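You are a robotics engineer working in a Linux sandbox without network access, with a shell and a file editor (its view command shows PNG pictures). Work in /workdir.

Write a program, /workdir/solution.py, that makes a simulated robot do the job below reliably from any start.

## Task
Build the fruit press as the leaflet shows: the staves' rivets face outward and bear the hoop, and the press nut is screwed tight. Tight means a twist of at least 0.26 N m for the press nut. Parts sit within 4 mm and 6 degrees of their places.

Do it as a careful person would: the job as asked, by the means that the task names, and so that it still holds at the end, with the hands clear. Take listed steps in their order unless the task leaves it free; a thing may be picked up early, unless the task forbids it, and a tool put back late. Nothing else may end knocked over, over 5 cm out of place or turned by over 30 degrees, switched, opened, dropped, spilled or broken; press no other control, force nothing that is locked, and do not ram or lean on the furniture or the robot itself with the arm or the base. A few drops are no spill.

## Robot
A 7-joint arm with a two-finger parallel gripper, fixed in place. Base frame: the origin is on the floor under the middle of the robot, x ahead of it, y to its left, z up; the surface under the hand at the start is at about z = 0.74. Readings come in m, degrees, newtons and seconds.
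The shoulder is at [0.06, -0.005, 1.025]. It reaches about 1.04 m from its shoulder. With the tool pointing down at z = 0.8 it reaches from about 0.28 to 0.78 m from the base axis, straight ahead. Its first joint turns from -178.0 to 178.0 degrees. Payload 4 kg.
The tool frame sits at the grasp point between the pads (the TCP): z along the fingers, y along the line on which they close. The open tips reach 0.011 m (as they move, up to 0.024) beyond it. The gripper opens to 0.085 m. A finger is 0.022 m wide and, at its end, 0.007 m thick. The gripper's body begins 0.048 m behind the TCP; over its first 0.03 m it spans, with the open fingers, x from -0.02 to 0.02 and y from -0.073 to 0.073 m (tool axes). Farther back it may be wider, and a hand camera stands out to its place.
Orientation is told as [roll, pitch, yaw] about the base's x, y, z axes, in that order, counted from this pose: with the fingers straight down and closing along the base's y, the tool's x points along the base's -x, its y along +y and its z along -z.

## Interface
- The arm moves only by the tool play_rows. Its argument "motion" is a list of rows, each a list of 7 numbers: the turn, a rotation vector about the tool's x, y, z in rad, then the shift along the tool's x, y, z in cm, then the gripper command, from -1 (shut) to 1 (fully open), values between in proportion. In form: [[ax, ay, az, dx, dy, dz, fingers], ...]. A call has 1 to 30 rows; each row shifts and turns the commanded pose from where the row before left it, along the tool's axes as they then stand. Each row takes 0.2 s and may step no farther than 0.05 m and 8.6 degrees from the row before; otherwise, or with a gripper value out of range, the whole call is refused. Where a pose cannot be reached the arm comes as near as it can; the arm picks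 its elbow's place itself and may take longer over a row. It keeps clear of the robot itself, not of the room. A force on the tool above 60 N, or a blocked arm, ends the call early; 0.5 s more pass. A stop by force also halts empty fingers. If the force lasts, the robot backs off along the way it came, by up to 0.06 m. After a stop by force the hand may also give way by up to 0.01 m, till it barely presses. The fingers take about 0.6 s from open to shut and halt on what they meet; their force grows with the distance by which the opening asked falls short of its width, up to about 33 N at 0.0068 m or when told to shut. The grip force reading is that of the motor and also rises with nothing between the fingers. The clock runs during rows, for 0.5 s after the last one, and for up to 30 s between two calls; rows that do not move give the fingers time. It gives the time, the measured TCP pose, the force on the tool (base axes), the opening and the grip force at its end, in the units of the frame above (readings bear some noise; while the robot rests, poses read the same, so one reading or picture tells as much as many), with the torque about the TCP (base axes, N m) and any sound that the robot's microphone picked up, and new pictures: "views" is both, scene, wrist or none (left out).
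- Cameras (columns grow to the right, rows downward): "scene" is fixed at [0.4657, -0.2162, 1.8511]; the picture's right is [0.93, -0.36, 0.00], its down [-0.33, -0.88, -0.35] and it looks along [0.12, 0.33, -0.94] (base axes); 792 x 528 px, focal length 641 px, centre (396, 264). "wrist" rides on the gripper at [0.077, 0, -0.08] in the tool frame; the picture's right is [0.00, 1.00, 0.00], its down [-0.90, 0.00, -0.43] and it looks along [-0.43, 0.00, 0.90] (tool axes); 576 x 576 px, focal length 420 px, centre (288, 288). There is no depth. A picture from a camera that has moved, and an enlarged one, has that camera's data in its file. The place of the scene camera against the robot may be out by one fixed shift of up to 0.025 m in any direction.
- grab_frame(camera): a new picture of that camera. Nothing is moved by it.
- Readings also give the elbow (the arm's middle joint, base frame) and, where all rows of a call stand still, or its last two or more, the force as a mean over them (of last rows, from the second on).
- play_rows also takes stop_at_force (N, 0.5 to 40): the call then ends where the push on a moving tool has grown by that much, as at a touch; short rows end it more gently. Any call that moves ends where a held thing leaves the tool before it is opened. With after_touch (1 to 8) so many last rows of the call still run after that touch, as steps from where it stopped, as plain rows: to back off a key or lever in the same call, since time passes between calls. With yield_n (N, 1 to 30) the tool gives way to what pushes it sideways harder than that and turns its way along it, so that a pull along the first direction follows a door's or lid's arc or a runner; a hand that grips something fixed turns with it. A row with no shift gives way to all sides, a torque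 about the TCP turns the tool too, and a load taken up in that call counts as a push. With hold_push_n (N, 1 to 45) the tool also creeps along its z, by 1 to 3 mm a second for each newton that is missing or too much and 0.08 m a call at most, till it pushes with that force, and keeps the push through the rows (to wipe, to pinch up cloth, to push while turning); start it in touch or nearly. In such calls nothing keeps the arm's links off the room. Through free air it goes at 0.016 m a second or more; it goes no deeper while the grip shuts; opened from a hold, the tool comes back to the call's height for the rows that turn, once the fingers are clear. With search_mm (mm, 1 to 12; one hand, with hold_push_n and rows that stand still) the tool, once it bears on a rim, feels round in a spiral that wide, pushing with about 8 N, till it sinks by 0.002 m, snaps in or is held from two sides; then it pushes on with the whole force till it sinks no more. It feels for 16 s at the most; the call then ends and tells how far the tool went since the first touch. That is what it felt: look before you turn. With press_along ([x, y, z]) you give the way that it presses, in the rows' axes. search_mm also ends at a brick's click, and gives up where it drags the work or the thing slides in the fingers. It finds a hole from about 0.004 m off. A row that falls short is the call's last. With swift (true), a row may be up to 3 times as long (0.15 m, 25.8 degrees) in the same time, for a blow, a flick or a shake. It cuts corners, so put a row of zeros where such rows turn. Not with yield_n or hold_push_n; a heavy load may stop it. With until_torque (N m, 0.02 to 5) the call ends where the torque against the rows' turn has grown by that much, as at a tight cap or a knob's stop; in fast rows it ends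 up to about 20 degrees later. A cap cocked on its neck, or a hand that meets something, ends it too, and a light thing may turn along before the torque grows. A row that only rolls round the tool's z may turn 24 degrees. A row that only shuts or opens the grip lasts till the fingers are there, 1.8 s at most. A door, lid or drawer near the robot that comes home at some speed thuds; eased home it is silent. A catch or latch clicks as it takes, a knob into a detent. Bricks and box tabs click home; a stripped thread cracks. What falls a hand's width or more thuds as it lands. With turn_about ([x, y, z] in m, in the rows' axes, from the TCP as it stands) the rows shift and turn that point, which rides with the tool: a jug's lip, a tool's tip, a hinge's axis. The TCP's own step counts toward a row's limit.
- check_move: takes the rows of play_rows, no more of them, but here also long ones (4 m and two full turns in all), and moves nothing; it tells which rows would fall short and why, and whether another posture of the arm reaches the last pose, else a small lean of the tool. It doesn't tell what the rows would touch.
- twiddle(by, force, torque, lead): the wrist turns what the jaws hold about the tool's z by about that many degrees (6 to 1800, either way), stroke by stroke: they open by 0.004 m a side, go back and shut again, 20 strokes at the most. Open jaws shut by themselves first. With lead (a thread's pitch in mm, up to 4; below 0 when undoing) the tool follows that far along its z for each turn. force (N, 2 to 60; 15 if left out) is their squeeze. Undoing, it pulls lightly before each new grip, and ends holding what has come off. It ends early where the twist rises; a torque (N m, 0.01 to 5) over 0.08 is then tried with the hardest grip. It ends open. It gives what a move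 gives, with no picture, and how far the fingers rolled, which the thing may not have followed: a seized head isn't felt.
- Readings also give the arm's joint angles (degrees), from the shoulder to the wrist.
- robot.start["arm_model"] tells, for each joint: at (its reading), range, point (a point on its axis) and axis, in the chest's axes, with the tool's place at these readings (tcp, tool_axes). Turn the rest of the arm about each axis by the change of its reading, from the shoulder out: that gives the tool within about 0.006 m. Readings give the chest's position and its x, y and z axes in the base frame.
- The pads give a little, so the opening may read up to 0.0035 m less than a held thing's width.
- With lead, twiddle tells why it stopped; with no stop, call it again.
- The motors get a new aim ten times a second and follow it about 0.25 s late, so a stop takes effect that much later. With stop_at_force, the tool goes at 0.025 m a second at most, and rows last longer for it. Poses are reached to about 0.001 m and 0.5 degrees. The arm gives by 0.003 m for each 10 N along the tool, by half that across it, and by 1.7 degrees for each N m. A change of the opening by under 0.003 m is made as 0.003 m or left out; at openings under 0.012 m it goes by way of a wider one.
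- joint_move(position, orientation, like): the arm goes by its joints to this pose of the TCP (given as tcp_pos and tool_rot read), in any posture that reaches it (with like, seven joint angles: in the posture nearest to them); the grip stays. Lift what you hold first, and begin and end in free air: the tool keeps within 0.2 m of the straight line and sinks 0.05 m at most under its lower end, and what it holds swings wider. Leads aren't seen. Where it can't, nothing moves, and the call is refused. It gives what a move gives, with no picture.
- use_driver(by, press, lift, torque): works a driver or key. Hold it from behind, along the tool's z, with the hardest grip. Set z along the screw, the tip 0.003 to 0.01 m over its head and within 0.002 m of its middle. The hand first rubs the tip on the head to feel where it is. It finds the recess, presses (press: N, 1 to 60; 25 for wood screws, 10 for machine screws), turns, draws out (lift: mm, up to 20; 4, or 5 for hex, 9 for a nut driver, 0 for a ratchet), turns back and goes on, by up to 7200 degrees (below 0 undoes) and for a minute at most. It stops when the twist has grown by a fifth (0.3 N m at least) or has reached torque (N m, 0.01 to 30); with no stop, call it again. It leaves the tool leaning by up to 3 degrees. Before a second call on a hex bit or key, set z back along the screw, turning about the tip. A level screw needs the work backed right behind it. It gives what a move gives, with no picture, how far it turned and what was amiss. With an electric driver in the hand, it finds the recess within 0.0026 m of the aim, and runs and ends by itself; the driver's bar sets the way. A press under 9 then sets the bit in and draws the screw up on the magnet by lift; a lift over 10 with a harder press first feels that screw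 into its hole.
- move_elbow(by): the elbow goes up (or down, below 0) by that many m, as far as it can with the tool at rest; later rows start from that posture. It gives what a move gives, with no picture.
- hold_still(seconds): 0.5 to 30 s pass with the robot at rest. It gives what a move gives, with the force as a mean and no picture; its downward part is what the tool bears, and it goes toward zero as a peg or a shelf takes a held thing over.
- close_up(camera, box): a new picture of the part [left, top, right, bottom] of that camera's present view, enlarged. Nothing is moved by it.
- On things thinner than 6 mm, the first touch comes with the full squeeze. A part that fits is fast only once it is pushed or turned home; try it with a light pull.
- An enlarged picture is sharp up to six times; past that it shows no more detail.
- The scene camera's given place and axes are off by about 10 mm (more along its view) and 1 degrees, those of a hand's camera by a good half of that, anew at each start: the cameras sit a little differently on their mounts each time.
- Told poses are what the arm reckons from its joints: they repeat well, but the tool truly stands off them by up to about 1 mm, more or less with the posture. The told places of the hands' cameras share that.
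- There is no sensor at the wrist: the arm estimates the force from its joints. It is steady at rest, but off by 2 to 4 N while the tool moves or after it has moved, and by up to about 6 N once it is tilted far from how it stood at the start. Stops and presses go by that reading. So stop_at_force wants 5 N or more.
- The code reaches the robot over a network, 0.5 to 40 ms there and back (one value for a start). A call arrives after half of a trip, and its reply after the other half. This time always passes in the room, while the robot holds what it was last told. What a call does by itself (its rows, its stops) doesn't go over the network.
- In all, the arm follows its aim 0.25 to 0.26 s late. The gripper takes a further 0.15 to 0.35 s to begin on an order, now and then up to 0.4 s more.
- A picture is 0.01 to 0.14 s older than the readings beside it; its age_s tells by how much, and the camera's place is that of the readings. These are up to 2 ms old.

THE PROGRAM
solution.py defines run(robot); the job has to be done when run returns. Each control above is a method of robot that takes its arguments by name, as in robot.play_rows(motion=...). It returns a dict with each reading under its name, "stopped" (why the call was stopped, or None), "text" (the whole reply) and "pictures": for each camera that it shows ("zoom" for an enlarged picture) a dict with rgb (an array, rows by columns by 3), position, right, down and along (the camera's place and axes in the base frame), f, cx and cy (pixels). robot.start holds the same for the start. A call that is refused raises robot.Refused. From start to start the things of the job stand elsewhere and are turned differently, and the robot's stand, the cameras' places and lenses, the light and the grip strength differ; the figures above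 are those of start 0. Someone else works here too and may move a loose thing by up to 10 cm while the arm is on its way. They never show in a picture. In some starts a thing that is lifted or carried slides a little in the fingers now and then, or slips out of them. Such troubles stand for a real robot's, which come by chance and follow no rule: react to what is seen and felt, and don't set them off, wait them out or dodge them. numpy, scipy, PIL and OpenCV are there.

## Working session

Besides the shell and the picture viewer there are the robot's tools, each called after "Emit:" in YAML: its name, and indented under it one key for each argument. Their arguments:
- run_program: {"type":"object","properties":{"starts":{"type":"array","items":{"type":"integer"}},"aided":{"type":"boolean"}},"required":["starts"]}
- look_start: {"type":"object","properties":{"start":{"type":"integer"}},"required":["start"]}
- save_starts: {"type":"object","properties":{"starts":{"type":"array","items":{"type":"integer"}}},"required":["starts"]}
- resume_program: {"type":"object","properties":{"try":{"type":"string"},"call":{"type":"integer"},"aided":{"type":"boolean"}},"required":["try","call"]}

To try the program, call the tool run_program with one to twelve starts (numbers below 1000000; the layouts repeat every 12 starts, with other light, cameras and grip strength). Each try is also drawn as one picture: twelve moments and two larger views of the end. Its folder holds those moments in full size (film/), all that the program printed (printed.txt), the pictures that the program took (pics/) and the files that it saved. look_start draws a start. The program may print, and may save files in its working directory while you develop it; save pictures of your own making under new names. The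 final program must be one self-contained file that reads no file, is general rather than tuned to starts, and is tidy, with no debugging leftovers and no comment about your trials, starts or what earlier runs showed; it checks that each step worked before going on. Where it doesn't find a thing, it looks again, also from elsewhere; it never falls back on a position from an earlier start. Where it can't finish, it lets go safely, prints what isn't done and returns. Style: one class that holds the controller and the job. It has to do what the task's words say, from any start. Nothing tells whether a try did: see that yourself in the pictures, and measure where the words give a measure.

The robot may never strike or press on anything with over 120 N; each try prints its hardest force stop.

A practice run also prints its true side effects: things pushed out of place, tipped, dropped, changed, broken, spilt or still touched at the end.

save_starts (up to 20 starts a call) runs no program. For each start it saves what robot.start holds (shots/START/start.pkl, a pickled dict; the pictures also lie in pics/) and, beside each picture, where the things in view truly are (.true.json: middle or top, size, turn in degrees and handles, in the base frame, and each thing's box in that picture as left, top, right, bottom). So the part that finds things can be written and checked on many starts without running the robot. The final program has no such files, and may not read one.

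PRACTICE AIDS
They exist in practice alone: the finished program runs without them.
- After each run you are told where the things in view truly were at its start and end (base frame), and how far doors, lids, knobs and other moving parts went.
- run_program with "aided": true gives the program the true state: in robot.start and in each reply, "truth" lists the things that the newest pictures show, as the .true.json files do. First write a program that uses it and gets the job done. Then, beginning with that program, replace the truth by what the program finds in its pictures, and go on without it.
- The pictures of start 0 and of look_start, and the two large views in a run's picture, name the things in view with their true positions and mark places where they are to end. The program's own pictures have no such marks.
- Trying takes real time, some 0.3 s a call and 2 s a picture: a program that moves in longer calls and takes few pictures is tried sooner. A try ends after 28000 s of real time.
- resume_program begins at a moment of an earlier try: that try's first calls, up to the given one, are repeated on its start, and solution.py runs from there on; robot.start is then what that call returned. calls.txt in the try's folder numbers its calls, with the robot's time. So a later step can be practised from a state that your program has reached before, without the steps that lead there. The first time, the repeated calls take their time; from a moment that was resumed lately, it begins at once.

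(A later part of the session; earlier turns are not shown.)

View /workdir/tmp/pv.png

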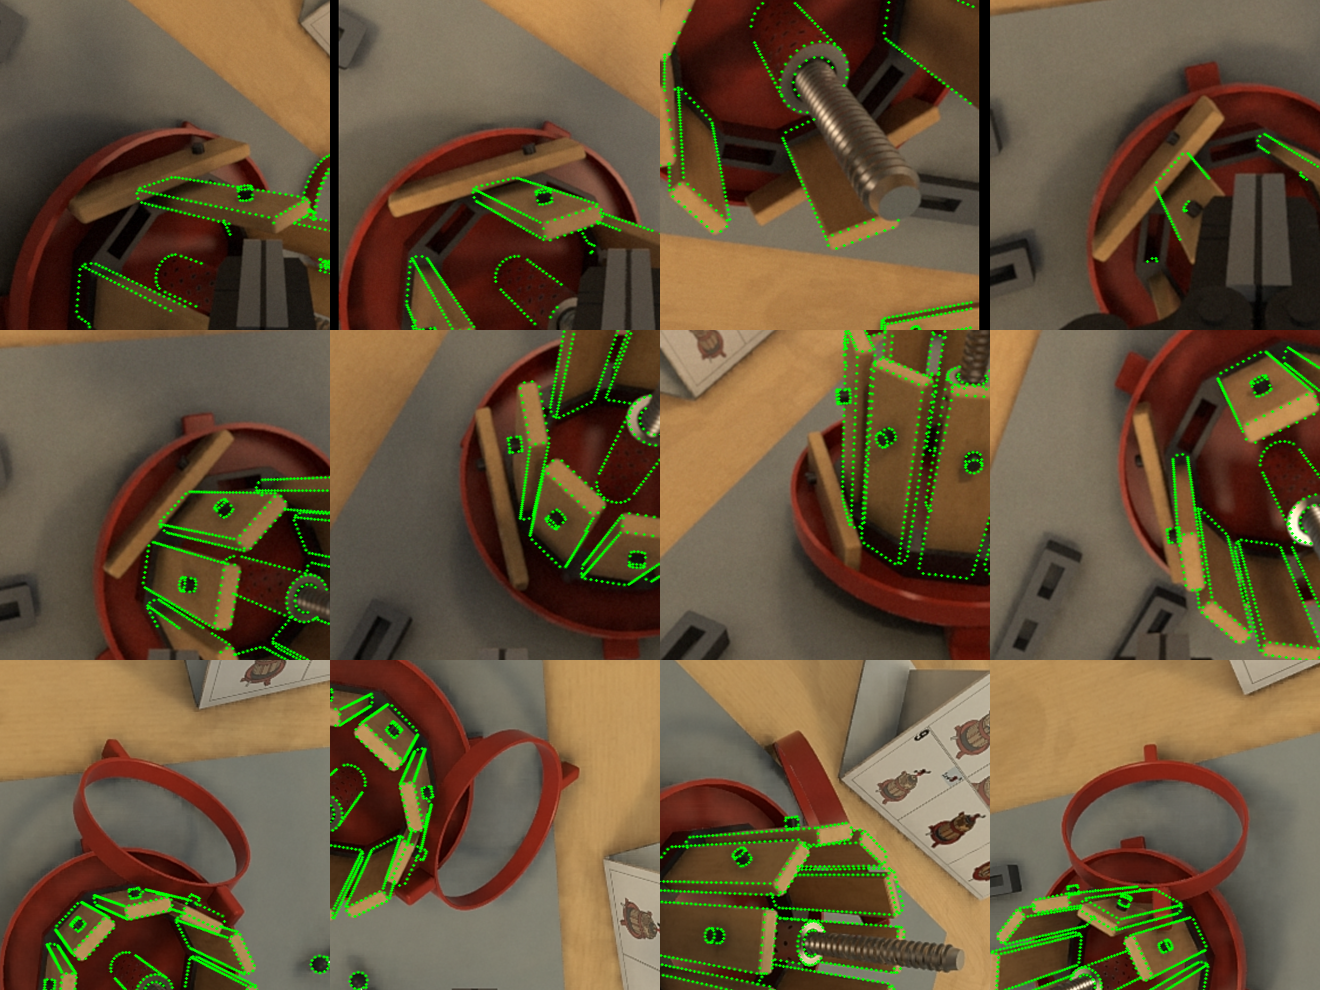

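```bash
cd /workdir && wc -l src/* && cat src/60_act*
```

```text
    92 src/10_math.py
   104 src/20_shapes.py
   159 src/25_things.py
   205 src/30_vision.py
   128 src/32_search.py
    22 src/34_find.py
   397 src/36_parts.py
    96 src/40_arm.py
   268 src/45_grasps.py
   379 src/50_class.py
   324 src/55_plan.py
   302 src/60_act.py
   123 src/70_job.py
  2599 total

    # ------------------------------------------------------------ handling

    def in_place(self, part):
        """Whether a part sits in one of its places; till it is tight, the nut's place is anywhere on the thread."""
        if part.kind == 'press nut':
            local = inv(self.base) @ part.T
            highest = TIGHT_NUT if self.tight else SEATS[part.kind][0] * MM
            return guided(part.kind, local) and TIGHT_NUT - 4 * MM < local[2, 3] < highest + 4 * MM
        seats = self.seats(part.kind) + seats_of(part.kind, self.base)
        near = [T for T in seats if apart(part.T, T)[0] < 3.2 * MM]
        return part.sure and any(apart(part.T, T @ R)[1] < rad(5.3) for T in near for R in likenesses(part.kind, 120))

    def strayings(self, part):
        """Poses that a part may have taken by itself: a stave leans in its slot, the nut slips round in the fingers."""
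        if part.views or abs(part.T[2, 2]) < 0.98:
            return []
        if part.kind == 'stave':
            foot, most = shift(z=-0.047 * np.sign(part.T[2, 2])), 2.6 if self.in_press(part) else 8
            return [part.T @ foot @ turn(X, angle) @ inv(foot) for angle in rad(steps(most, 1.3))]
        return [part.T @ turn(Z, angle) for angle in rad(np.arange(0, 180, 4)) if part.kind == 'press nut']

    def in_press(self, part):
        return np.linalg.norm((part.T - self.base)[:2, 3]) < 0.07

    def confirm(self, part, view, least_credit=0.36):
        """Fits a part to a close view; raises if it is not where it was known to be."""
        blockers = self.world([part])
        if part.views:
            give = (0.05,) * 3 + (0.002,) * 3
        else:
            give = (0.006, 0.006, 0.02) + ((3e-4, 3e-4, 6e-4) if self.in_press(part) else (8e-4, 8e-4, 2e-4))

        def settled(start):
            T, _ = fit(body_of(part.kind), start, [view] + part.views, (2, 1.2, 0.8), blockers, give)
            return edge_credit(part.kind, T, [view], blockers), T

        best = settled(part.T)
        if best[0] < 0.7:
            rivals = [(credit_there - 0.04, T) for credit_there, T in map(settled, self.strayings(part))]
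            best = max([best] + rivals, key=lambda pair: pair[0])
        part.credit, T = best
        if part.credit < least_credit:
            self.lose(part)
            raise RuntimeError(f'the {part.kind} is not where it was')
        part.T = T
        if part.kind == 'stave':
            read_rivet(part, [view], blockers)

    def measure_hold(self, views):
        """Finds how the held part sits between the fingers, where it may have slid or turned.

        From view to view its edges stay where they are, while those behind it move."""
        part, pivot = self.held, shift(z=0.012)
        own = [changed(view, eye=self.mount, hand=placed(view.hand, inv(view.tool))) for view in views]
        blockers = placed(only(self.world(), 'boxes', 'drums'), inv(views[-1].tool))
        ends = [SLAT_END, placed(SLAT_END, UPSIDE_DOWN)] if part.kind == 'stave' else []
        s = placed(join(body_of(part.kind), *ends), inv(pivot) @ part.in_hand)
        give = (0.002, 0.012, 0.002, 0.0008, 0.0001, 0.0008)

        def settled(start, trust):
            T = fit(s, start, own, (2, 1.2, 0.8, 0.6), blockers, give, 1e-6)[0] @ inv(pivot) @ part.in_hand
            core = apply(T, CORES[part.kind])[None]
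            alike = likeness('wood', own, core, blockers, 1)[0] if part.kind == 'stave' else 1
            return edge_credit(part.kind, T, own, blockers, trust) * min(1, 0.3 + 0.8 * alike), T

        slides = twist_grid(ry=rad(steps(14, 2)), x=steps(0.015, 0.0015), z=steps(0.015, 0.0015))
        best = settled(pivot, 0.7)
        needed = best[0] + 0.06
        for start in [pivot @ turn(Y, angle) for angle in rad([0, -30, 30]) if needed < 0.82]:
            scores = rate(s, start, own, slides, 1.0 * MM, blockers)
            for i in peaks(slides * (0, 0.05, 0, 1, 0, 1), scores, 4 * MM, 6):
                credit_there, T = settled(nudged(start, slides[i]), 0.2)
                worth = credit_there - 5 * np.linalg.norm(slides[i, 3:])
                needed, best = (worth, (credit_there, T)) if worth > needed else (needed, best)
        part.credit, part.in_hand = best

    def measure_roll(self, view):
        """Finds how far an upright stave is turned about its length between the fingers."""
        blockers, give = only(self.world(), 'boxes', 'drums'), (0.002, 0.002, 0.04) + (0.3 * MM,) * 3
        T, _ = fit(body_of('stave'), view.tool @ self.held.in_hand, [view], (1.2, 1, 0.8, 0.6), blockers, give, 1e-6)
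        self.held.in_hand = inv(view.tool) @ T

    def check_grip(self):
        """Raises if the held part has left the fingers."""
        part = self.held
        part.T = self.tool @ part.in_hand
        if self.reading['width'] < max(part.width - 5 * MM, 0.4 * part.width):
            self.lose(part)
            raise RuntimeError(f'the {part.kind} has slipped out of the fingers')

    def check_hold(self):
        """Looks whether the held part still sits in a known way; if in doubt, also against another background."""
        here, views = self.aim, [self.snap()]
        self.measure_hold(views)
        if self.held.credit < 0.6:
            asides = [shift(z=0.02) @ here @ shift(y=y) for y in (0.02, -0.02, 0)]
            self.glide(next((T for T in asides if self.reachable(T, self.load(), self.world().cloud, 0.012)), here))
            self.measure_hold(views + [self.snap()])
            self.glide(here)
            self.check_grip()
        self.held.firm = self.held.credit > 0.52

    def withdraw(self):
        """Draws the open hand back along its axis."""
        self.inch(self.tool @ shift(z=-0.02), 0.007)
        self.glide(self.aim @ shift(z=0.02 - STANDOFF))

    def close_in(self, T):
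        """Slides the open fingers gently up to a grasp; returns whether they got there."""
        self.inch(T @ shift(z=-0.03), 0.02)
        if self.inch(T @ shift(z=-0.008), 0.005, 8) or self.inch(T @ shift(z=-0.008), 0.002, 6):
            self.inch(T, 0.002, 6)
        return (inv(T) @ self.tool)[2, 3] > -3 * MM

    def take(self, move):
        """Closes the fingers on a part; returns False if a close look shows that the move has to be planned anew."""
        part, planned, sure = move.part, move.part.T @ move.grasp, move.part.sure
        self.set_opening(move.width + 2 * move.gap)
        self.travel(planned @ shift(z=-STANDOFF))
        self.confirm(part, self.snap())
        T = part.T @ move.grasp
        if apart(T, planned)[0] > 2.5 * MM or apart(T, planned)[1] > rad(10) or sure > part.sure:
            return False
        if not self.close_in(T):
            self.withdraw()
            self.lose(part)
            raise RuntimeError(f'the fingers met something on their way to the {part.kind}')
        off = twist_between(np.eye(4), inv(T) @ self.tool)
        self.grip(0)
        part.firm = move.way == 'firm'
        if not max(1.5 * MM, part.firm * (move.width - 4.5 * MM)) < self.reading['width'] < move.width + 2.5 * MM:
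            self.grip(move.width + 2 * move.gap)
            self.withdraw()
            self.lose(part)
            raise RuntimeError(f'the fingers did not close on the {part.kind} as they should')
        self.held, self.reviewed = part, self.reviewed and part.kind not in ('stave', 'press nut')
        part.views, part.fitted, part.width = [], False, move.width if part.firm else 8 * MM
        if part.firm:
            part.in_hand = inv(move.grasp @ nudged(np.eye(4), off * (0, 1, 0, 1, 0, 1)))
        else:
            part.in_hand = inv(planned) @ move.source.T
        return True

    def lift(self, source):
        """Raises the held part clear of the site that it was taken from."""
        start = self.tool
        for lift, step, force in zip(source.lifts, (0.004, 0.012), (20, None)):
            self.inch(shift(*lift) @ start, step, force)
            self.check_grip()

    def sight(self, site, view):
        """The site's pose as the view shows it, going by the socket, slot, pegs or spindle that is to take the part."""
        held, on_pegs = self.held, (self.held.kind, site.name) == ('block', 'press')
        guides = join(self.fixtures(), shapes_of(self.fitted()))
        if on_pegs:
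            guides.wire = shapes_of(self.fitted('plate', 'block')).wire
        mouth = site.T[:3, 3] + Z * (site.entry - underside(held.kind, site.T))
        guides.wire = guides.wire[np.linalg.norm(guides.wire[:, :3] - mouth, axis=1) < 0.11]
        blockers = join(placed(SHAPES[held.kind], view.tool @ held.in_hand), shapes_of(without(self.loose(), [held])))
        give = (1e-5, 1e-5, 0.01 if on_pegs else 1e-5, 0.0004, 0.0004, 0.0001)
        T, _ = fit(placed(guides, shift(*-mouth)), shift(*mouth), [view], (1.5, 1.0, 0.7), blockers, give, 1e-6)
        return T @ shift(*-mouth) @ site.T

    def bring(self, T, height, step, force=None):
        """Moves the held part to this height above the pose T; returns the height at which it then is."""
        self.inch(shift(z=height) @ T @ inv(self.held.in_hand), step, force)
        self.check_grip()
        return self.held.T[2, 3] - T[2, 3]

    def insert(self, site):
        """Lowers the held part into its socket or slot or onto its spindle or pegs; returns whether it went home."""
        toward = unit((self.tool @ self.mount)[:3, 2] * (1, 1, 0) + 1e-6 * X)
        for tries, (along, across) in enumerate(PROBES):
            self.bring(site.T, site.entry + 0.022, 0.008 if tries else 0.015)
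            from_higher = self.snap()
            self.bring(site.T, site.entry + 0.007, 0.005, 8)
            view, stubborn = self.snap(), tries > 0 and self.held.kind == 'stave'
            self.measure_hold([from_higher, view])
            if stubborn:
                self.measure_roll(view)
            T = shift(*(along * toward + across * np.cross(Z, toward)) * MM) @ self.sight(site, view)
            inside = max(site.entry - 0.009, 0.002)
            legs = ((site.entry + 0.0045, 0.002), (site.entry + 0.002, 0.002), (inside, 0.001))
            if all(self.bring(T, height, step, 10 if stubborn else 6) < height + 2.5 * MM for height, step in legs):
                break
        else:
            return False
        T = shift(*(self.held.T[:3, 3] - T[:3, 3]) * (0.5, 0.5, 0)) @ T
        for force in (10, 14, 18):
            if self.held.T[2, 3] - T[2, 3] > 0.007:
                self.bring(T, 0.004, 0.005, force)
        slack = np.clip(site.entry - 7 * MM, 3.5 * MM, 9 * MM)
        return -5.5 * MM < self.bring(T, -0.007 - site.drop, 0.001, 7) + site.drop < slack + site.drop

    def lay(self, site):
        """Lowers the held part onto the bare board or table; returns whether it got there."""
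        self.bring(site.T, 0.03, 0.012, None if self.held.firm else 8)
        self.bring(site.T, 0.006, 0.005, 8)
        return self.bring(site.T, -0.007, 0.0015, 5) < 0.01 or not self.held.firm

    def release(self):
        self.held = None
        self.grip(self.reading['width'] + 2 * NARROW_GAP + 2 * MM)
        self.withdraw()

    def put(self, site):
        """Carries the held part to a site and leaves it there; raises, still holding it, if it does not go in."""
        part, hover = self.held, shift(*site.lifts[-1]) @ site.T
        self.mishaps.append(site.T @ inv(part.in_hand))
        self.travel(hover @ inv(part.in_hand))
        self.check_grip()
        if part.firm:
            self.check_hold()
        hand = join(hand_at(self.reading['width']), hand_at(self.reading['width'] + 2 * NARROW_GAP))
        way_down = [shift(z=z) @ site.T @ inv(part.in_hand) for z in spread(0, site.lifts[-1][2], 0.01)]
        if (site.entry and not part.firm) or not all(self.reachable(T, hand, site.cloud, 0) for T in way_down):
            raise RuntimeError(f'the {part.kind} has slid too far in the fingers')
        if not (self.insert(site) if site.entry else self.lay(site)):
            self.bring(hover, 0, 0.008)
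            self.balked = self.balked or site.name == 'press'
            raise RuntimeError(f'the {part.kind} does not go in')
        self.mishaps.pop()
        part.T = shift(z=-site.drop) @ site.T
        self.release()
        if part.firm:
            self.confirm(part, self.snap(), 0.36 if site.name == 'press' else 0.56)
            part.fitted = self.in_place(part)
        else:
            self.lose(part)

    def push(self, move):
        """Slides a part along the ground with the shut fingertips."""
        part, planned = move.part, move.part.T @ move.grasp
        self.set_opening(0)
        self.travel(planned @ shift(z=-STANDOFF))
        before = part.T
        self.confirm(part, self.snap())
        if apart(before, part.T)[0] > 2.5 * MM:
            return
        arrived = self.close_in(shift(*(part.T - before)[:3, 3]) @ planned)
        if arrived:
            self.inch(shift(*move.slide) @ self.tool, 0.003, 11)
            self.inch(shift(*-RUN_UP * unit(move.slide)) @ self.tool, 0.002)
            part.T = move.after
        self.withdraw()
        self.lose(part)
        if not arrived:
            raise RuntimeError(f'the fingers met something beside the {part.kind}')

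    def make(self, move):
        """Carries out a move; a grasp that leads to trouble, or round in circles, is noted to be shunned."""
        part = move.part
        tool, part.moves, part.inspected = part.T @ move.grasp, part.moves + 1, False
        self.mishaps.append(tool)
        try:
            if move.way == 'push':
                self.push(move)
            elif self.take(move):
                self.lift(move.source)
                self.put(move.target)
        except RuntimeError:
            part.setbacks += 1
            raise
        if part.moves < 6:
            self.mishaps.pop()

    def nut_grasp(self, nut):
        """The upright grasp across the nut's bar from which the wrist can turn clockwise the farthest."""
        grasps = [turn(Z, angle) @ pose(0.018 * Z, DOWN) for angle in (0, np.pi)]
        rolls = [-np.inf if q is None else q[6] for q, _ in (posture(self.arm, nut.T @ grasp) for grasp in grasps)]
        return Record(part=nut, grasp=grasps[np.argmax(rolls)], width=32 * MM, gap=WIDE_GAP, way='firm')

    def wrist_room(self):
        """How far the wrist can still turn clockwise."""
        return rad(self.reading['joint angles'][6] - 2) - self.arm.limits[6, 0]

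    def wind(self, angle, rows, **options):
        """Turns the held nut clockwise along its thread; returns whether it went all the way."""
        start, angles = self.tool, angle * np.arange(1, rows + 1) / rows
        self.play([self.aim @ turn(Z, a) @ shift(z=PITCH * a / (2 * np.pi)) for a in angles], free=False, **options)
        return apart(start @ turn(Z, angle), self.tool)[1] < rad(4) and self.wrist_room() > 0

    def on_thread(self, T):
        """The nearest pose that the nut can have on the spindle."""
        return pose((*self.base[:2, 3], max(T[2, 3], self.press[2, 3] + TIGHT_NUT))) @ turn(Z, heading(T[:3, 0]))

    def screw(self, nut):
        """Gives the nut up to half a turn, pressing it on at first, and notes when it has become tight."""
        nut.T = self.on_thread(nut.T)
        if not self.take(self.nut_grasp(nut)):
            return
        push = {'hold_push_n': 8} if nut.T[2, 3] - self.press[2, 3] > TIGHT_NUT + 3 * PITCH else {}
        if not self.wind(np.clip(self.wrist_room() - rad(8), 0.5, np.pi), 30, until_torque=0.55, **push):
            for _ in range(30):
                self.settle()
                self.tight = self.reading['moment'][2] > TIGHT_TWIST
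                if self.tight or not self.wind(rad(3), 2):
                    break
        self.check_grip()
        self.release()
        nut.T, nut.fitted = self.on_thread(nut.T), True
```

```bash
cd /workdir && cat src/70_job* && cat src/50_class*
```

```text
    # ------------------------------------------------------------ the job

    def unfinished(self):
        """The kinds of parts that are not all in their places, in the leaflet's order."""
        return [kind for kind, count in COUNTS.items() if len(self.fitted(kind)) < count]

    def due(self):
        """The kind of part whose turn it is; None once all are fitted."""
        return next(iter(self.unfinished()), None)

    def search(self, part):
        """Looks for a part round the place where it was last, ever farther out."""
        part.searches += 1
        if part.searches > 2:
            return self.survey()
        place = np.r_[part.T[:2, 3], min(part.T[2, 3], ground(self.press, part.T[:3, 3]) + 0.04)]
        self.look_round(place, 0.03 + 0.08 * part.searches, 3 + 3 * part.searches)

    def make_room(self, parts):
        """A move that takes another loose part out of the way of these, or of the press."""
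        spots = np.array([p.T[:3, 3] for p in parts] + [self.press[:3, 3]])

        def far(part):
            return np.linalg.norm(spots - part.T[:3, 3], axis=1).min()

        others = sorted((p for p in without(self.loose(), parts) if p.moves < 3 and far(p) < 0.16), key=far)
        return next(filter(None, (self.next_move([p], False) for p in others)), None)

    def refit(self, part, views):
        """Fits a part in the press afresh, from where it was left and from other poses that it may well have."""
        known, give, starts = self.world([part]), (0.02,) * 3 + (0.001,) * 3, [part.T]
        if part.kind == 'stave':
            starts.append(min(self.seats('stave'), key=lambda T: apart(part.T, T)[0]))
        if part.kind == 'block':
            starts += [self.base @ turn(Z, angle) @ inv(self.base) @ part.T for angle in rad([4, -4, -8, -12])]
        fits = [fit(body_of(part.kind), start, views, (2, 1.2, 0.8), known, give)[0] for start in starts]
        credits = [edge_credit(part.kind, T, views, known, 0.7) for T in fits]
        part.credit, part.T = max(credits), fits[np.argmax(credits)]
        if part.kind == 'stave':
            read_rivet(part, views, known)

    def review(self):
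        """Looks at the press from all sides and checks afresh what can be seen of the parts in it."""
        staves = np.array([p.T for p in self.fitted('stave')])
        heads = np.array([apply(T, RIVET + 4 * MM * Y) for T in staves])
        poses = self.choose_views(heads, [heads.mean(0)], 0.32, 5, (20, 35, 50), self.world(), faces=staves[:, :3, 1])
        views = self.pictures_from(poses)
        self.reviewed = True
        self.follow_base(views)
        for part in self.fitted():
            self.refit(part, views)
        for part in self.fitted():
            part.fitted = self.in_place(part)
            if part.credit < 0.3:
                self.lose(part)

    def advance(self):
        """Does the next thing that brings the job on; returns False if it is done or nothing more can be done."""
        kind = self.due()
        loose = [p for p in self.loose() if p.kind == kind]
        sought = [p for p in self.missing if p.searches < (3 if loose or p.kind != kind else 5)]
        doubtful = [p for p in loose if not p.sure and not p.inspected and abs(p.T[2, 2]) > 0.98]
        if self.held:
            self.put(self.refuge())
        elif self.balked:
            self.balked = False
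            self.look_round(self.base[:3, 3], 0.1, 5)
        elif not self.reviewed and (kind == 'hoop' or self.tight):
            self.review()
        elif self.tight:
            return False
        elif kind is None:
            self.screw(self.fitted('press nut')[0])
        elif sought:
            self.search(sought[0])
        elif doubtful:
            self.inspect(doubtful[0])
        elif loose and (move := self.next_move(loose) or self.make_room(loose) or next(self.pushes(loose[0]), None)):
            self.make(move)
        elif self.fresh_looks:
            self.fresh_looks -= 1
            self.located = self.located or self.locate_press()
            if self.located:
                self.survey()
        else:
            return False
        return True

    def let_go(self):
        """Lowers the held part till it rests on something, leaves it there, and draws the hand back."""
        self.inch(shift(z=-0.3) @ self.tool, 0.005, 8)
        self.held.T = self.tool @ self.held.in_hand
        self.lose(self.held)
        self.release()

    def get_clear(self, setbacks):
        """After several setbacks in a row, raises the hand a little, and at last gets rid of what it holds."""
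        if self.held and setbacks > 7:
            self.let_go()
        elif setbacks % 4 == 3:
            self.inch(shift(z=0.04) @ self.tool, 0.005, 8)

    def build(self):
        """Fits the parts in the leaflet's order and tightens the nut, going on after whatever goes wrong."""
        setbacks = 0
        for step in range(MOST_STEPS + 3):
            try:
                self.get_clear(setbacks)
                if (step >= MOST_STEPS and not self.held) or not self.advance():
                    break
                setbacks = 0
            except Exception as trouble:
                print('Setback:', trouble)
                setbacks += 1
        if self.held:
            self.let_go()
        undone = [f'{kind} not in place' for kind in self.unfinished()] + ['press nut not tight'] * (not self.tight)
        print('Not done: ' + ', '.join(undone) if undone else 'The press is built and its nut is tight.')


def run(robot):
    PressBuilder(robot).build()


class PressBuilder:
    """Drives the arm and builds the fruit press."""

    def __init__(self, robot):
        self.robot = robot
        self.arm = arm_of(robot.start)
        self.reading = robot.start
        self.aim = self.tool
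        self.fingers = 1.0
        picture = robot.start['pictures']['wrist']
        self.told_axes = self.tool[:3, :3].T @ camera_pose(picture)[:3, :3]
        self.mount = inv(self.tool) @ camera_pose(picture)
        self.press = None
        self.drift = np.eye(4)
        self.surroundings = shape()
        self.parts = []
        self.held = None
        self.missing = []
        self.mishaps = []
        self.fresh_looks = 6
        self.surveys = 0
        self.located = self.reviewed = self.balked = self.tight = False
        self.views = []
        self.grey = 0.0
        self.settled = True
        self.lens = {'f': picture['f'], 'centre': np.array([picture['cx'], picture['cy']]),
                     'size': np.array(picture['rgb'].shape[1::-1])}

    # ------------------------------------------------------------ moving

    @property
    def tool(self):
        return tool_pose(self.reading)

    @property
    def base(self):
        """The pose of the press's base, which stands free on the board and may have drifted from where it was."""
        return self.press @ self.drift

    def play(self, poses, free=True, **options):
        """Runs through the poses; returns whether all were played. In free air the aim is trimmed to the readings."""
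        for i in range(0, len(poses), 30):
            batch = poses[i:i + 30]
            self.reading = self.robot.play_rows(motion=rows_for(self.aim, batch, self.fingers), **options)
            self.settled = False
            distance, angle = apart(batch[-1], self.tool)
            if self.reading['stopped'] or distance > 0.015 or angle > rad(3):
                self.aim = self.tool
                return False
            self.aim = batch[-1]
        if free:
            self.aim = nudged(self.aim, 0.25 * twist_between(self.aim, self.tool))
        return True

    def glide(self, T):
        """A straight move through free air."""
        return self.play(between(self.aim, T, 0.03))

    def settle(self):
        if not self.settled:
            self.reading, self.settled = self.robot.hold_still(seconds=0.5), True

    def inch(self, T, step, force=None):
        """A straight move that makes up for how far the arm stands off its aim; returns whether it went all the way."""
        poses = between(self.aim, nudged(T, twist_between(self.tool, self.aim)), step)
        return self.play(poses, free=False, **({'stop_at_force': force} if force else {}))

    def set_opening(self, opening):
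        self.fingers = float(np.clip(2 * opening / FULL_OPENING - 1, -1, 1))

    def grip(self, opening):
        self.set_opening(opening)
        self.play([self.aim], free=False)

    def fixtures(self):
        return join(placed(BASE, self.base), placed(BENCH, self.press))

    def world(self, but=()):
        """Everything that stands still, as one shape."""
        return join(self.fixtures(), self.surroundings, shapes_of(without(self.parts, [self.held, *but])))

    def load(self):
        """The solids that move with the tool."""
        hand = join(hand_at(self.reading['width']), hand_at((self.fingers + 1) / 2 * FULL_OPENING))
        if self.held:
            return join(hand, placed(only(SHAPES[self.held.kind], 'boxes', 'drums'), self.held.in_hand))
        return hand

    def joints(self, T):
        """The joint angles of the arm's simple model at a pose near the present one."""
        now = rad(self.reading['joint angles'])
        options = postures(self.arm, T, rad(steps(90, 3)))
        if options is None:
            return now
        options = np.r_[options, options * (1, 1, 1, 1, 1, -1, 1) + np.pi * np.array([0, 0, 0, 0, 1, 0, 1])]
        options += np.round((now - options) / (2 * np.pi)) * 2 * np.pi
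        return options[np.argmin(np.linalg.norm(options - now, axis=1))]

    def route(self, start, goal, solids, cloud):
        """Poses along a clear path between two postures, raised at the shoulder as far as needed; or None."""
        first, last = forward(self.arm, start)[0], forward(self.arm, goal)[0]
        ends = [(T, clearance(solids, T, cloud, self.press)) for T in (first, last)]
        for rise, ramp in ((0, 0.3), (0.12, 0.3), (0.24, 0.25), (0.24, 0.08), (0.4, 0.25), (0.4, 0.08), (0.6, 0.12)):
            def at(s):
                along = np.clip((s - 0.6 * (0.3 - ramp)) / (1 - 1.2 * (0.3 - ramp)), 0, 1)
                lift = rise * np.sin(np.pi / 2 * min(1, s / 0.3, (1 - s) / 0.3))
                return forward(self.arm, start + (goal - start) * along - lift * np.eye(7)[1])[0]

            poses, s, gap = [first], 0.0, ends[0][1]
            while s < 1 and len(poses) < 200:
                step = min(1 - s, 0.25)
                while True:
                    T = at(s + step)
                    excess = stride(poses[-1], T, np.clip(gap, 0.012, 0.045))
                    if excess <= 1:
                        break
                    step *= 0.93 / excess
                s, gap = s + step, clearance(solids, T, cloud, self.press)
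                poses.append(T)
                if gap < min([0.028] + [g - 0.002 + 0.15 * apart(T, end)[0] for end, g in ends]):
                    break
            else:
                if s >= 1:
                    return poses[1:]
        return None

    def escapes(self, T, solids, cloud):
        """Short straight ways from a pose into open space, each as a list of poses, the handiest first."""
        here, gap = posture(self.arm, T, LEAST_SPARE)[0], clearance(solids, T, cloud, self.press)
        ways = [(max(0.028 - gap, 0), [T])]
        for move in (0.035 * Z, -0.04 * T[:3, 2], 0.07 * Z, -0.08 * T[:3, 2], 0.12 * Z):
            poses = between(T, shift(*move) @ T, 0.018)
            gaps, there = [clearance(solids, P, cloud, self.press) for P in poses], posture(self.arm, poses[-1])[0]
            handy = there is not None and (here is None or effort(here, there) < 1.2)
            if handy and min(gaps) > min(gap - 3 * MM, 0.012):
                ways.append((max(0.028 - gaps[-1], 0) + 0.05 * np.linalg.norm(move), [T] + poses))
        return [poses for _, poses in sorted(ways, key=lambda way: way[0])]

    def path(self, T):
        """Poses along a clear path from the present aim to T."""
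        solids, cloud = self.load(), self.world().cloud
        ways = list(itertools.product(*[enumerate(self.escapes(end, solids, cloud)) for end in (self.aim, T)]))
        for (_, out), (_, back) in sorted(ways, key=lambda pair: pair[0][0] + pair[1][0])[:10]:
            poses = self.route(self.joints(out[-1]), posture(self.arm, back[-1], LEAST_SPARE)[0], solids, cloud)
            if poses:
                return out[1:] + between(out[-1], poses[0], 0.048, rad(8.5)) + poses[1:] + back[-2::-1]
        raise RuntimeError('there is no clear path')

    def sidestep(self):
        """Goes a little way toward the open space over the press, and so away from the robot's body, if it can."""
        way = unit(self.press[:3, 3] + 0.3 * Z - self.aim[:3, 3])
        poses, solids, cloud = between(self.aim, shift(*0.1 * way) @ self.aim, 0.02), self.load(), self.world().cloud
        self.play(list(itertools.takewhile(lambda T: self.reachable(T, solids, cloud, 0.02), poses)))

    def travel(self, T):
        """Goes to a pose by a clear path."""
        if posture(self.arm, T, LEAST_SPARE)[0] is None:
            raise RuntimeError('a pose is out of reach')
        for _ in range(3):
            if self.play(self.path(T)):
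                return
            if self.held:
                self.check_grip()
            if self.reading['stopped']:
                raise RuntimeError('the arm was stopped: ' + str(self.reading['stopped']))
            self.sidestep()
        raise RuntimeError('the arm falls short of a pose')

    def reachable(self, T, solids, cloud, margin):
        in_reach = posture(self.arm, T, LEAST_SPARE)[0] is not None
        return in_reach and clearance(solids, T, cloud, self.press, margin + MM) >= margin

    # ------------------------------------------------------------ looking

    def snap(self, box=None):
        """A wrist picture, or an enlarged part of it."""
        self.settle()
        if box is None:
            picture = self.robot.grab_frame(camera='wrist')['pictures']['wrist']
        else:
            picture = self.robot.close_up(camera='wrist', box=box)['pictures']['zoom']
        tool = pose(self.reading['tcp_pos'], camera_pose(picture)[:3, :3] @ self.told_axes.T)
        view = make_view(picture, tool @ self.mount, placed(hand_in_view(self.reading['width']), tool), self.grey)
        view.tool = tool
        return view

    def viewpoint(self, target, distance, azimuth, slant, roll):
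        """The tool pose that shows the target, above the fingers in the picture, from this direction."""
        out = bearing(azimuth) * np.sin(slant) + Z * np.cos(slant)
        eye = frame(target + out * distance, -out, bearing(azimuth - np.pi / 2)) @ turn(Z, roll) @ turn(X, rad(-9))
        return eye @ inv(self.mount)

    def visit(self, poses):
        """Goes to each pose that can be reached, the nearest first, and yields there."""
        left = [(T, posture(self.arm, T, LEAST_SPARE)[0]) for T in poses]
        while left:
            now = rad(self.reading['joint angles'])
            T, _ = left.pop(int(np.argmin([effort(now, q) for _, q in left])))
            try:
                self.travel(T)
            except RuntimeError:
                continue
            yield T

    def pictures_from(self, poses):
        return [self.snap() for _ in self.visit(poses)]

    def choose_views(self, points, aims, distance, count, slants=(30,), blockers=None, known=(), faces=None):
        """Up to count viewpoints that, with the known views, show the points from as many sides as can be.

        faces are the directions in which the points look, if they lie on flat faces."""
        sides = np.array([bearing(a) for a in np.arange(8) * np.pi / 4])

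        def worth(eye):
            local = apply(inv(eye), points)
            u, v = (local[:, :2] / np.maximum(local[:, 2:], 1e-3) * self.lens['f'] / self.lens['centre']).T
            seen = (np.abs(u) < 0.92) & (v > -0.92) & ((v < 0.15) | ((v < 0.75) & (np.abs(u) < 0.35)))
            if blockers is not None:
                seen &= ~hidden(points, eye[:3, 3], blockers)
            out = eye[:3, 3] - points
            sharp = np.minimum(distance / np.linalg.norm(out, axis=1), 1) ** 2
            if faces is not None:
                sharp *= np.clip(dot(unit(out), faces) / 0.3, 0.05, 1)
            return (seen * sharp)[:, None] * np.clip(0.25 + unit(out) @ sides.T / 0.5, 0.1, 1)

        options, azimuths, rolls = [], np.arange(10) * np.pi / 5, np.arange(4) * np.pi / 2
        for aim, azimuth, slant, roll in itertools.product(aims, azimuths, slants, rolls):
            T = self.viewpoint(aim, distance, azimuth, rad(slant), roll)
            q, strain = posture(self.arm, T)
            if q is not None and strain < 1.2:
                options.append((T, q, worth(T @ self.mount)))
        solids, cloud = self.load(), self.world().cloud
        have = sum((worth(view.eye) for view in known), np.zeros((len(points), 8)))
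        chosen, postures_so_far = [], [rad(self.reading['joint angles'])]
        while options and len(chosen) < count:
            gains = [(np.exp(-have) * (1 - np.exp(-w))).sum() / (1 + 0.12 * min(effort(q, p) for p in postures_so_far))
                     for _, q, w in options]
            for i in np.argsort(gains)[::-1]:
                T, q, w = options[i]
                options[i] = None
                if clearance(solids, T, cloud, self.press) > 0.03:
                    chosen.append(T)
                    postures_so_far.append(q)
                    have = have + w
                    break
            options = [option for option in options if option is not None]
        return chosen

    def locate_press(self):
        """Finds the press and, from several views of it, the wrist camera's true place on the hand."""
        picture = self.robot.start['pictures']['scene']
        scene = make_view(picture, camera_pose(picture))
        for guess in red_places(scene, TABLE_GUESS + 0.05) + [0.6 * bearing(a) for a in rad([0, 30, -30, 60, -60])]:
            self.press = shift(guess[0], guess[1], TABLE_GUESS - TABLE)
            self.surroundings = unexplored(self.press)
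            for _ in self.visit(self.choose_views(self.press[None, :3, 3], [self.press[:3, 3]], 0.48, 1, (15, 25))):
                ring, found = find_ring(self.snap(), self.press, 0.14)
                if found > 0.6 and self.measure_press(ring):
                    return True
        return False

    def measure_press(self, ring):
        """Looks at the ring from all round, fits the press and the camera's mount, and returns whether they agree."""
        self.press = pose(ring[:3, 3]) @ turn(Z, heading(ring[:3, 0]))
        self.surroundings = unexplored(self.press)
        centre, solids, cloud = self.press[:3, 3], self.load(), self.world().cloud
        back, poses = heading(-centre), []
        for azimuth, slant, roll in ((0, 40, 180), (-70, 32, 180), (70, 32, 180), (100, 32, 0), (-100, 32, 0),
                                     (180, 18, 0), (30, 30, 0)):
            options = [self.viewpoint(centre, distance, back + rad(azimuth), rad(slant - less), rad(roll))
                       for distance in (0.36, 0.41) for less in (0, 12)]
            poses += [T for T in options if self.reachable(T, solids, cloud, 0.03)][:1]
        views, rings, wide = [], [], []
        for _ in self.visit(poses):
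            wide.append(self.snap())
            view = self.snap(zoom_box(wide[-1], centre, 0.115))
            ring, found = find_ring(view, self.press, 0.028)
            if found > 0.6:
                views.append(view)
                rings.append(ring)
        if len(views) < 4:
            return False
        T, mount = rough_mount(views, rings, self.mount)
        T, mount = calibrate(RING, T, views, mount, (3, 2.5, 2, 1.5, 1.2, 1, 0.8))
        for view in wide:
            view.eye = view.tool @ mount
        turns = [T @ turn(Z, k * np.pi / 5) for k in range(10)]
        T = max(turns, key=lambda T: rate(join(RACKS, BOARD_EDGE), T, wide, np.zeros((1, 6)), 1.5 * MM)[0])
        self.press, self.mount = calibrate(join(BASE, BENCH), T, views + wide, mount, (1.5, 1.2, 1, 0.8, 0.7))
        self.views = wide
        return all(fit(RING, self.press, [view], (0.8,), give=[1e-5] * 6)[1] > 0.7 for view in views)

    def survey(self):
        """Takes pictures of the board and the table round it from many sides, and finds in them what is missing.

        Each new survey looks from another slant, and makes do with fainter signs of a part."""
        slant, least_credit = (30, 42, 20)[self.surveys % 3], max(0.38 - 0.01 * self.surveys, 0.3)
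        self.surveys += 1
        points = apply(self.press, [(x, y, BOARD) for x in steps(0.55, 0.05) for y in steps(0.25, 0.05) + 0.04
                                    if x < 0.05 or (y < 0.2 and round(x / 0.05) % 2)])
        aims = apply(self.press, [(x, y, BOARD) for x in steps(0.45, 0.15) for y in (-0.1, 0.04, 0.18)])
        views, self.views = self.views, []
        views += self.pictures_from(self.choose_views(points, aims, 0.40, 22 - len(views), [slant], known=views))
        self.grey = board_tint(views, self.press)
        for view in views:
            view.grey = self.grey
        picture = self.robot.grab_frame(camera='scene')['pictures']['scene']
        scene = make_view(picture, camera_pose(picture))
        scene.grey = board_tint([scene], self.press)
        self.surroundings = backdrop(views + [scene], self.press)
        self.take_stock(views, apply(self.press, (0, 0.06, 0)), (0.62, 0.28), least_credit)

    def look_round(self, centre, radius, count):
        """Takes pictures of a spot from several sides and brings what is known of the parts there up to date."""
        points = centre + radius * np.array([(x, y, 0) for x in steps(0.8, 0.4) for y in steps(0.8, 0.4)])
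        poses = self.choose_views(points, [centre], 0.22 + radius, count, (20, 35, 50), self.world())
        self.take_stock(self.pictures_from(poses), centre, (radius + 0.03, radius + 0.03), 0.48)

    def inspect(self, stave):
        """Looks at a stave's faces till it is sure where the rivet is."""
        stave.inspected, blockers = True, join(self.world([stave]), placed(SLAT, stave.T))
        open_ways = stave.signs > stave.signs[0] - 3
        heads, faces = rivet_places(stave.T)[open_ways], np.array([stave.T @ flip for flip in FLIPS])[open_ways, :3, 1]
        for _ in self.visit(self.choose_views(heads, [stave.T[:3, 3]], 0.25, 4, (15, 30, 50), blockers, faces=faces)):
            self.confirm(stave, self.snap())
            if stave.sure:
                return

    def fitted(self, *kinds):
        """The parts that are in their places; only those of some kinds, if any are given."""
        return [p for p in self.parts if p.fitted and (p.kind in kinds or not kinds)]

    def loose(self):
        return [p for p in self.parts if not p.fitted]

    def lacking(self):
        return {kind: count - sum(p.kind == kind for p in self.parts) for kind, count in COUNTS.items()}

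    def lose(self, part):
        """Takes a part off the list of those whose places are known."""
        self.parts = without(self.parts, [part])
        self.missing.append(part)
        self.held = None if part is self.held else self.held

    def follow_base(self, views):
        """Notes where the base and the parts in it have gone, if the views clearly show that it has been nudged."""
        blockers, shifts = shapes_of(self.parts), steps(0.009, 0.0015)
        T, _ = best_of(RING, self.base, views, twist_grid(rz=rad(steps(6, 1.5)), x=shifts, y=shifts), MM, blockers)
        T, found = fit(RING, T, views, (2, 1.2, 0.8), blockers, (1e-5, 1e-5, 0.02, 0.002, 0.002, 1e-5))
        if found > max(0.5, 0.12 + fit(RING, self.base, views, (0.8,), blockers, [1e-5] * 6)[1]):
            for part in self.fitted():
                part.T = T @ inv(self.base) @ part.T
            self.drift = inv(self.press) @ T

    def take_stock(self, views, centre, reach, least_credit):
        """Checks the loose parts round the centre against new views, and looks in them for the lacking parts."""
        self.follow_base(views)
        for part in list(self.parts):
            if not part.fitted and (np.abs(self.press[:3, :2].T @ (part.T[:3, 3] - centre)) < reach).all():
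                seen = candidate(part.kind, part.T, views, self.world([part]))
                if seen.credit > 0.45 and len(seen.views) > 2:
                    part.T, part.views = seen.T, seen.views[:6]
                elif len(showing(views, part.T[:3, 3])) > 2:
                    self.lose(part)
        hints = self.missing + [Record(kind=p.kind, T=T) for p in self.missing if p.kind == self.due() != 'stave'
                                for T in self.seats(p.kind)]
        found = detect(views, self.press, self.world(), self.lacking(), centre, reach, hints, least_credit)
        for part in found:
            former = min([p for p in self.missing if p.kind == part.kind], key=lambda p: apart(p.T, part.T)[0],
                         default=None)
            if former:
                self.missing = without(self.missing, [former])
                part.moves, part.setbacks = former.moves, former.setbacks
            part.fitted, part.views = self.in_place(part), part.views[:6]
        self.parts += found
        for view in views:
            view.maps.clear()
```

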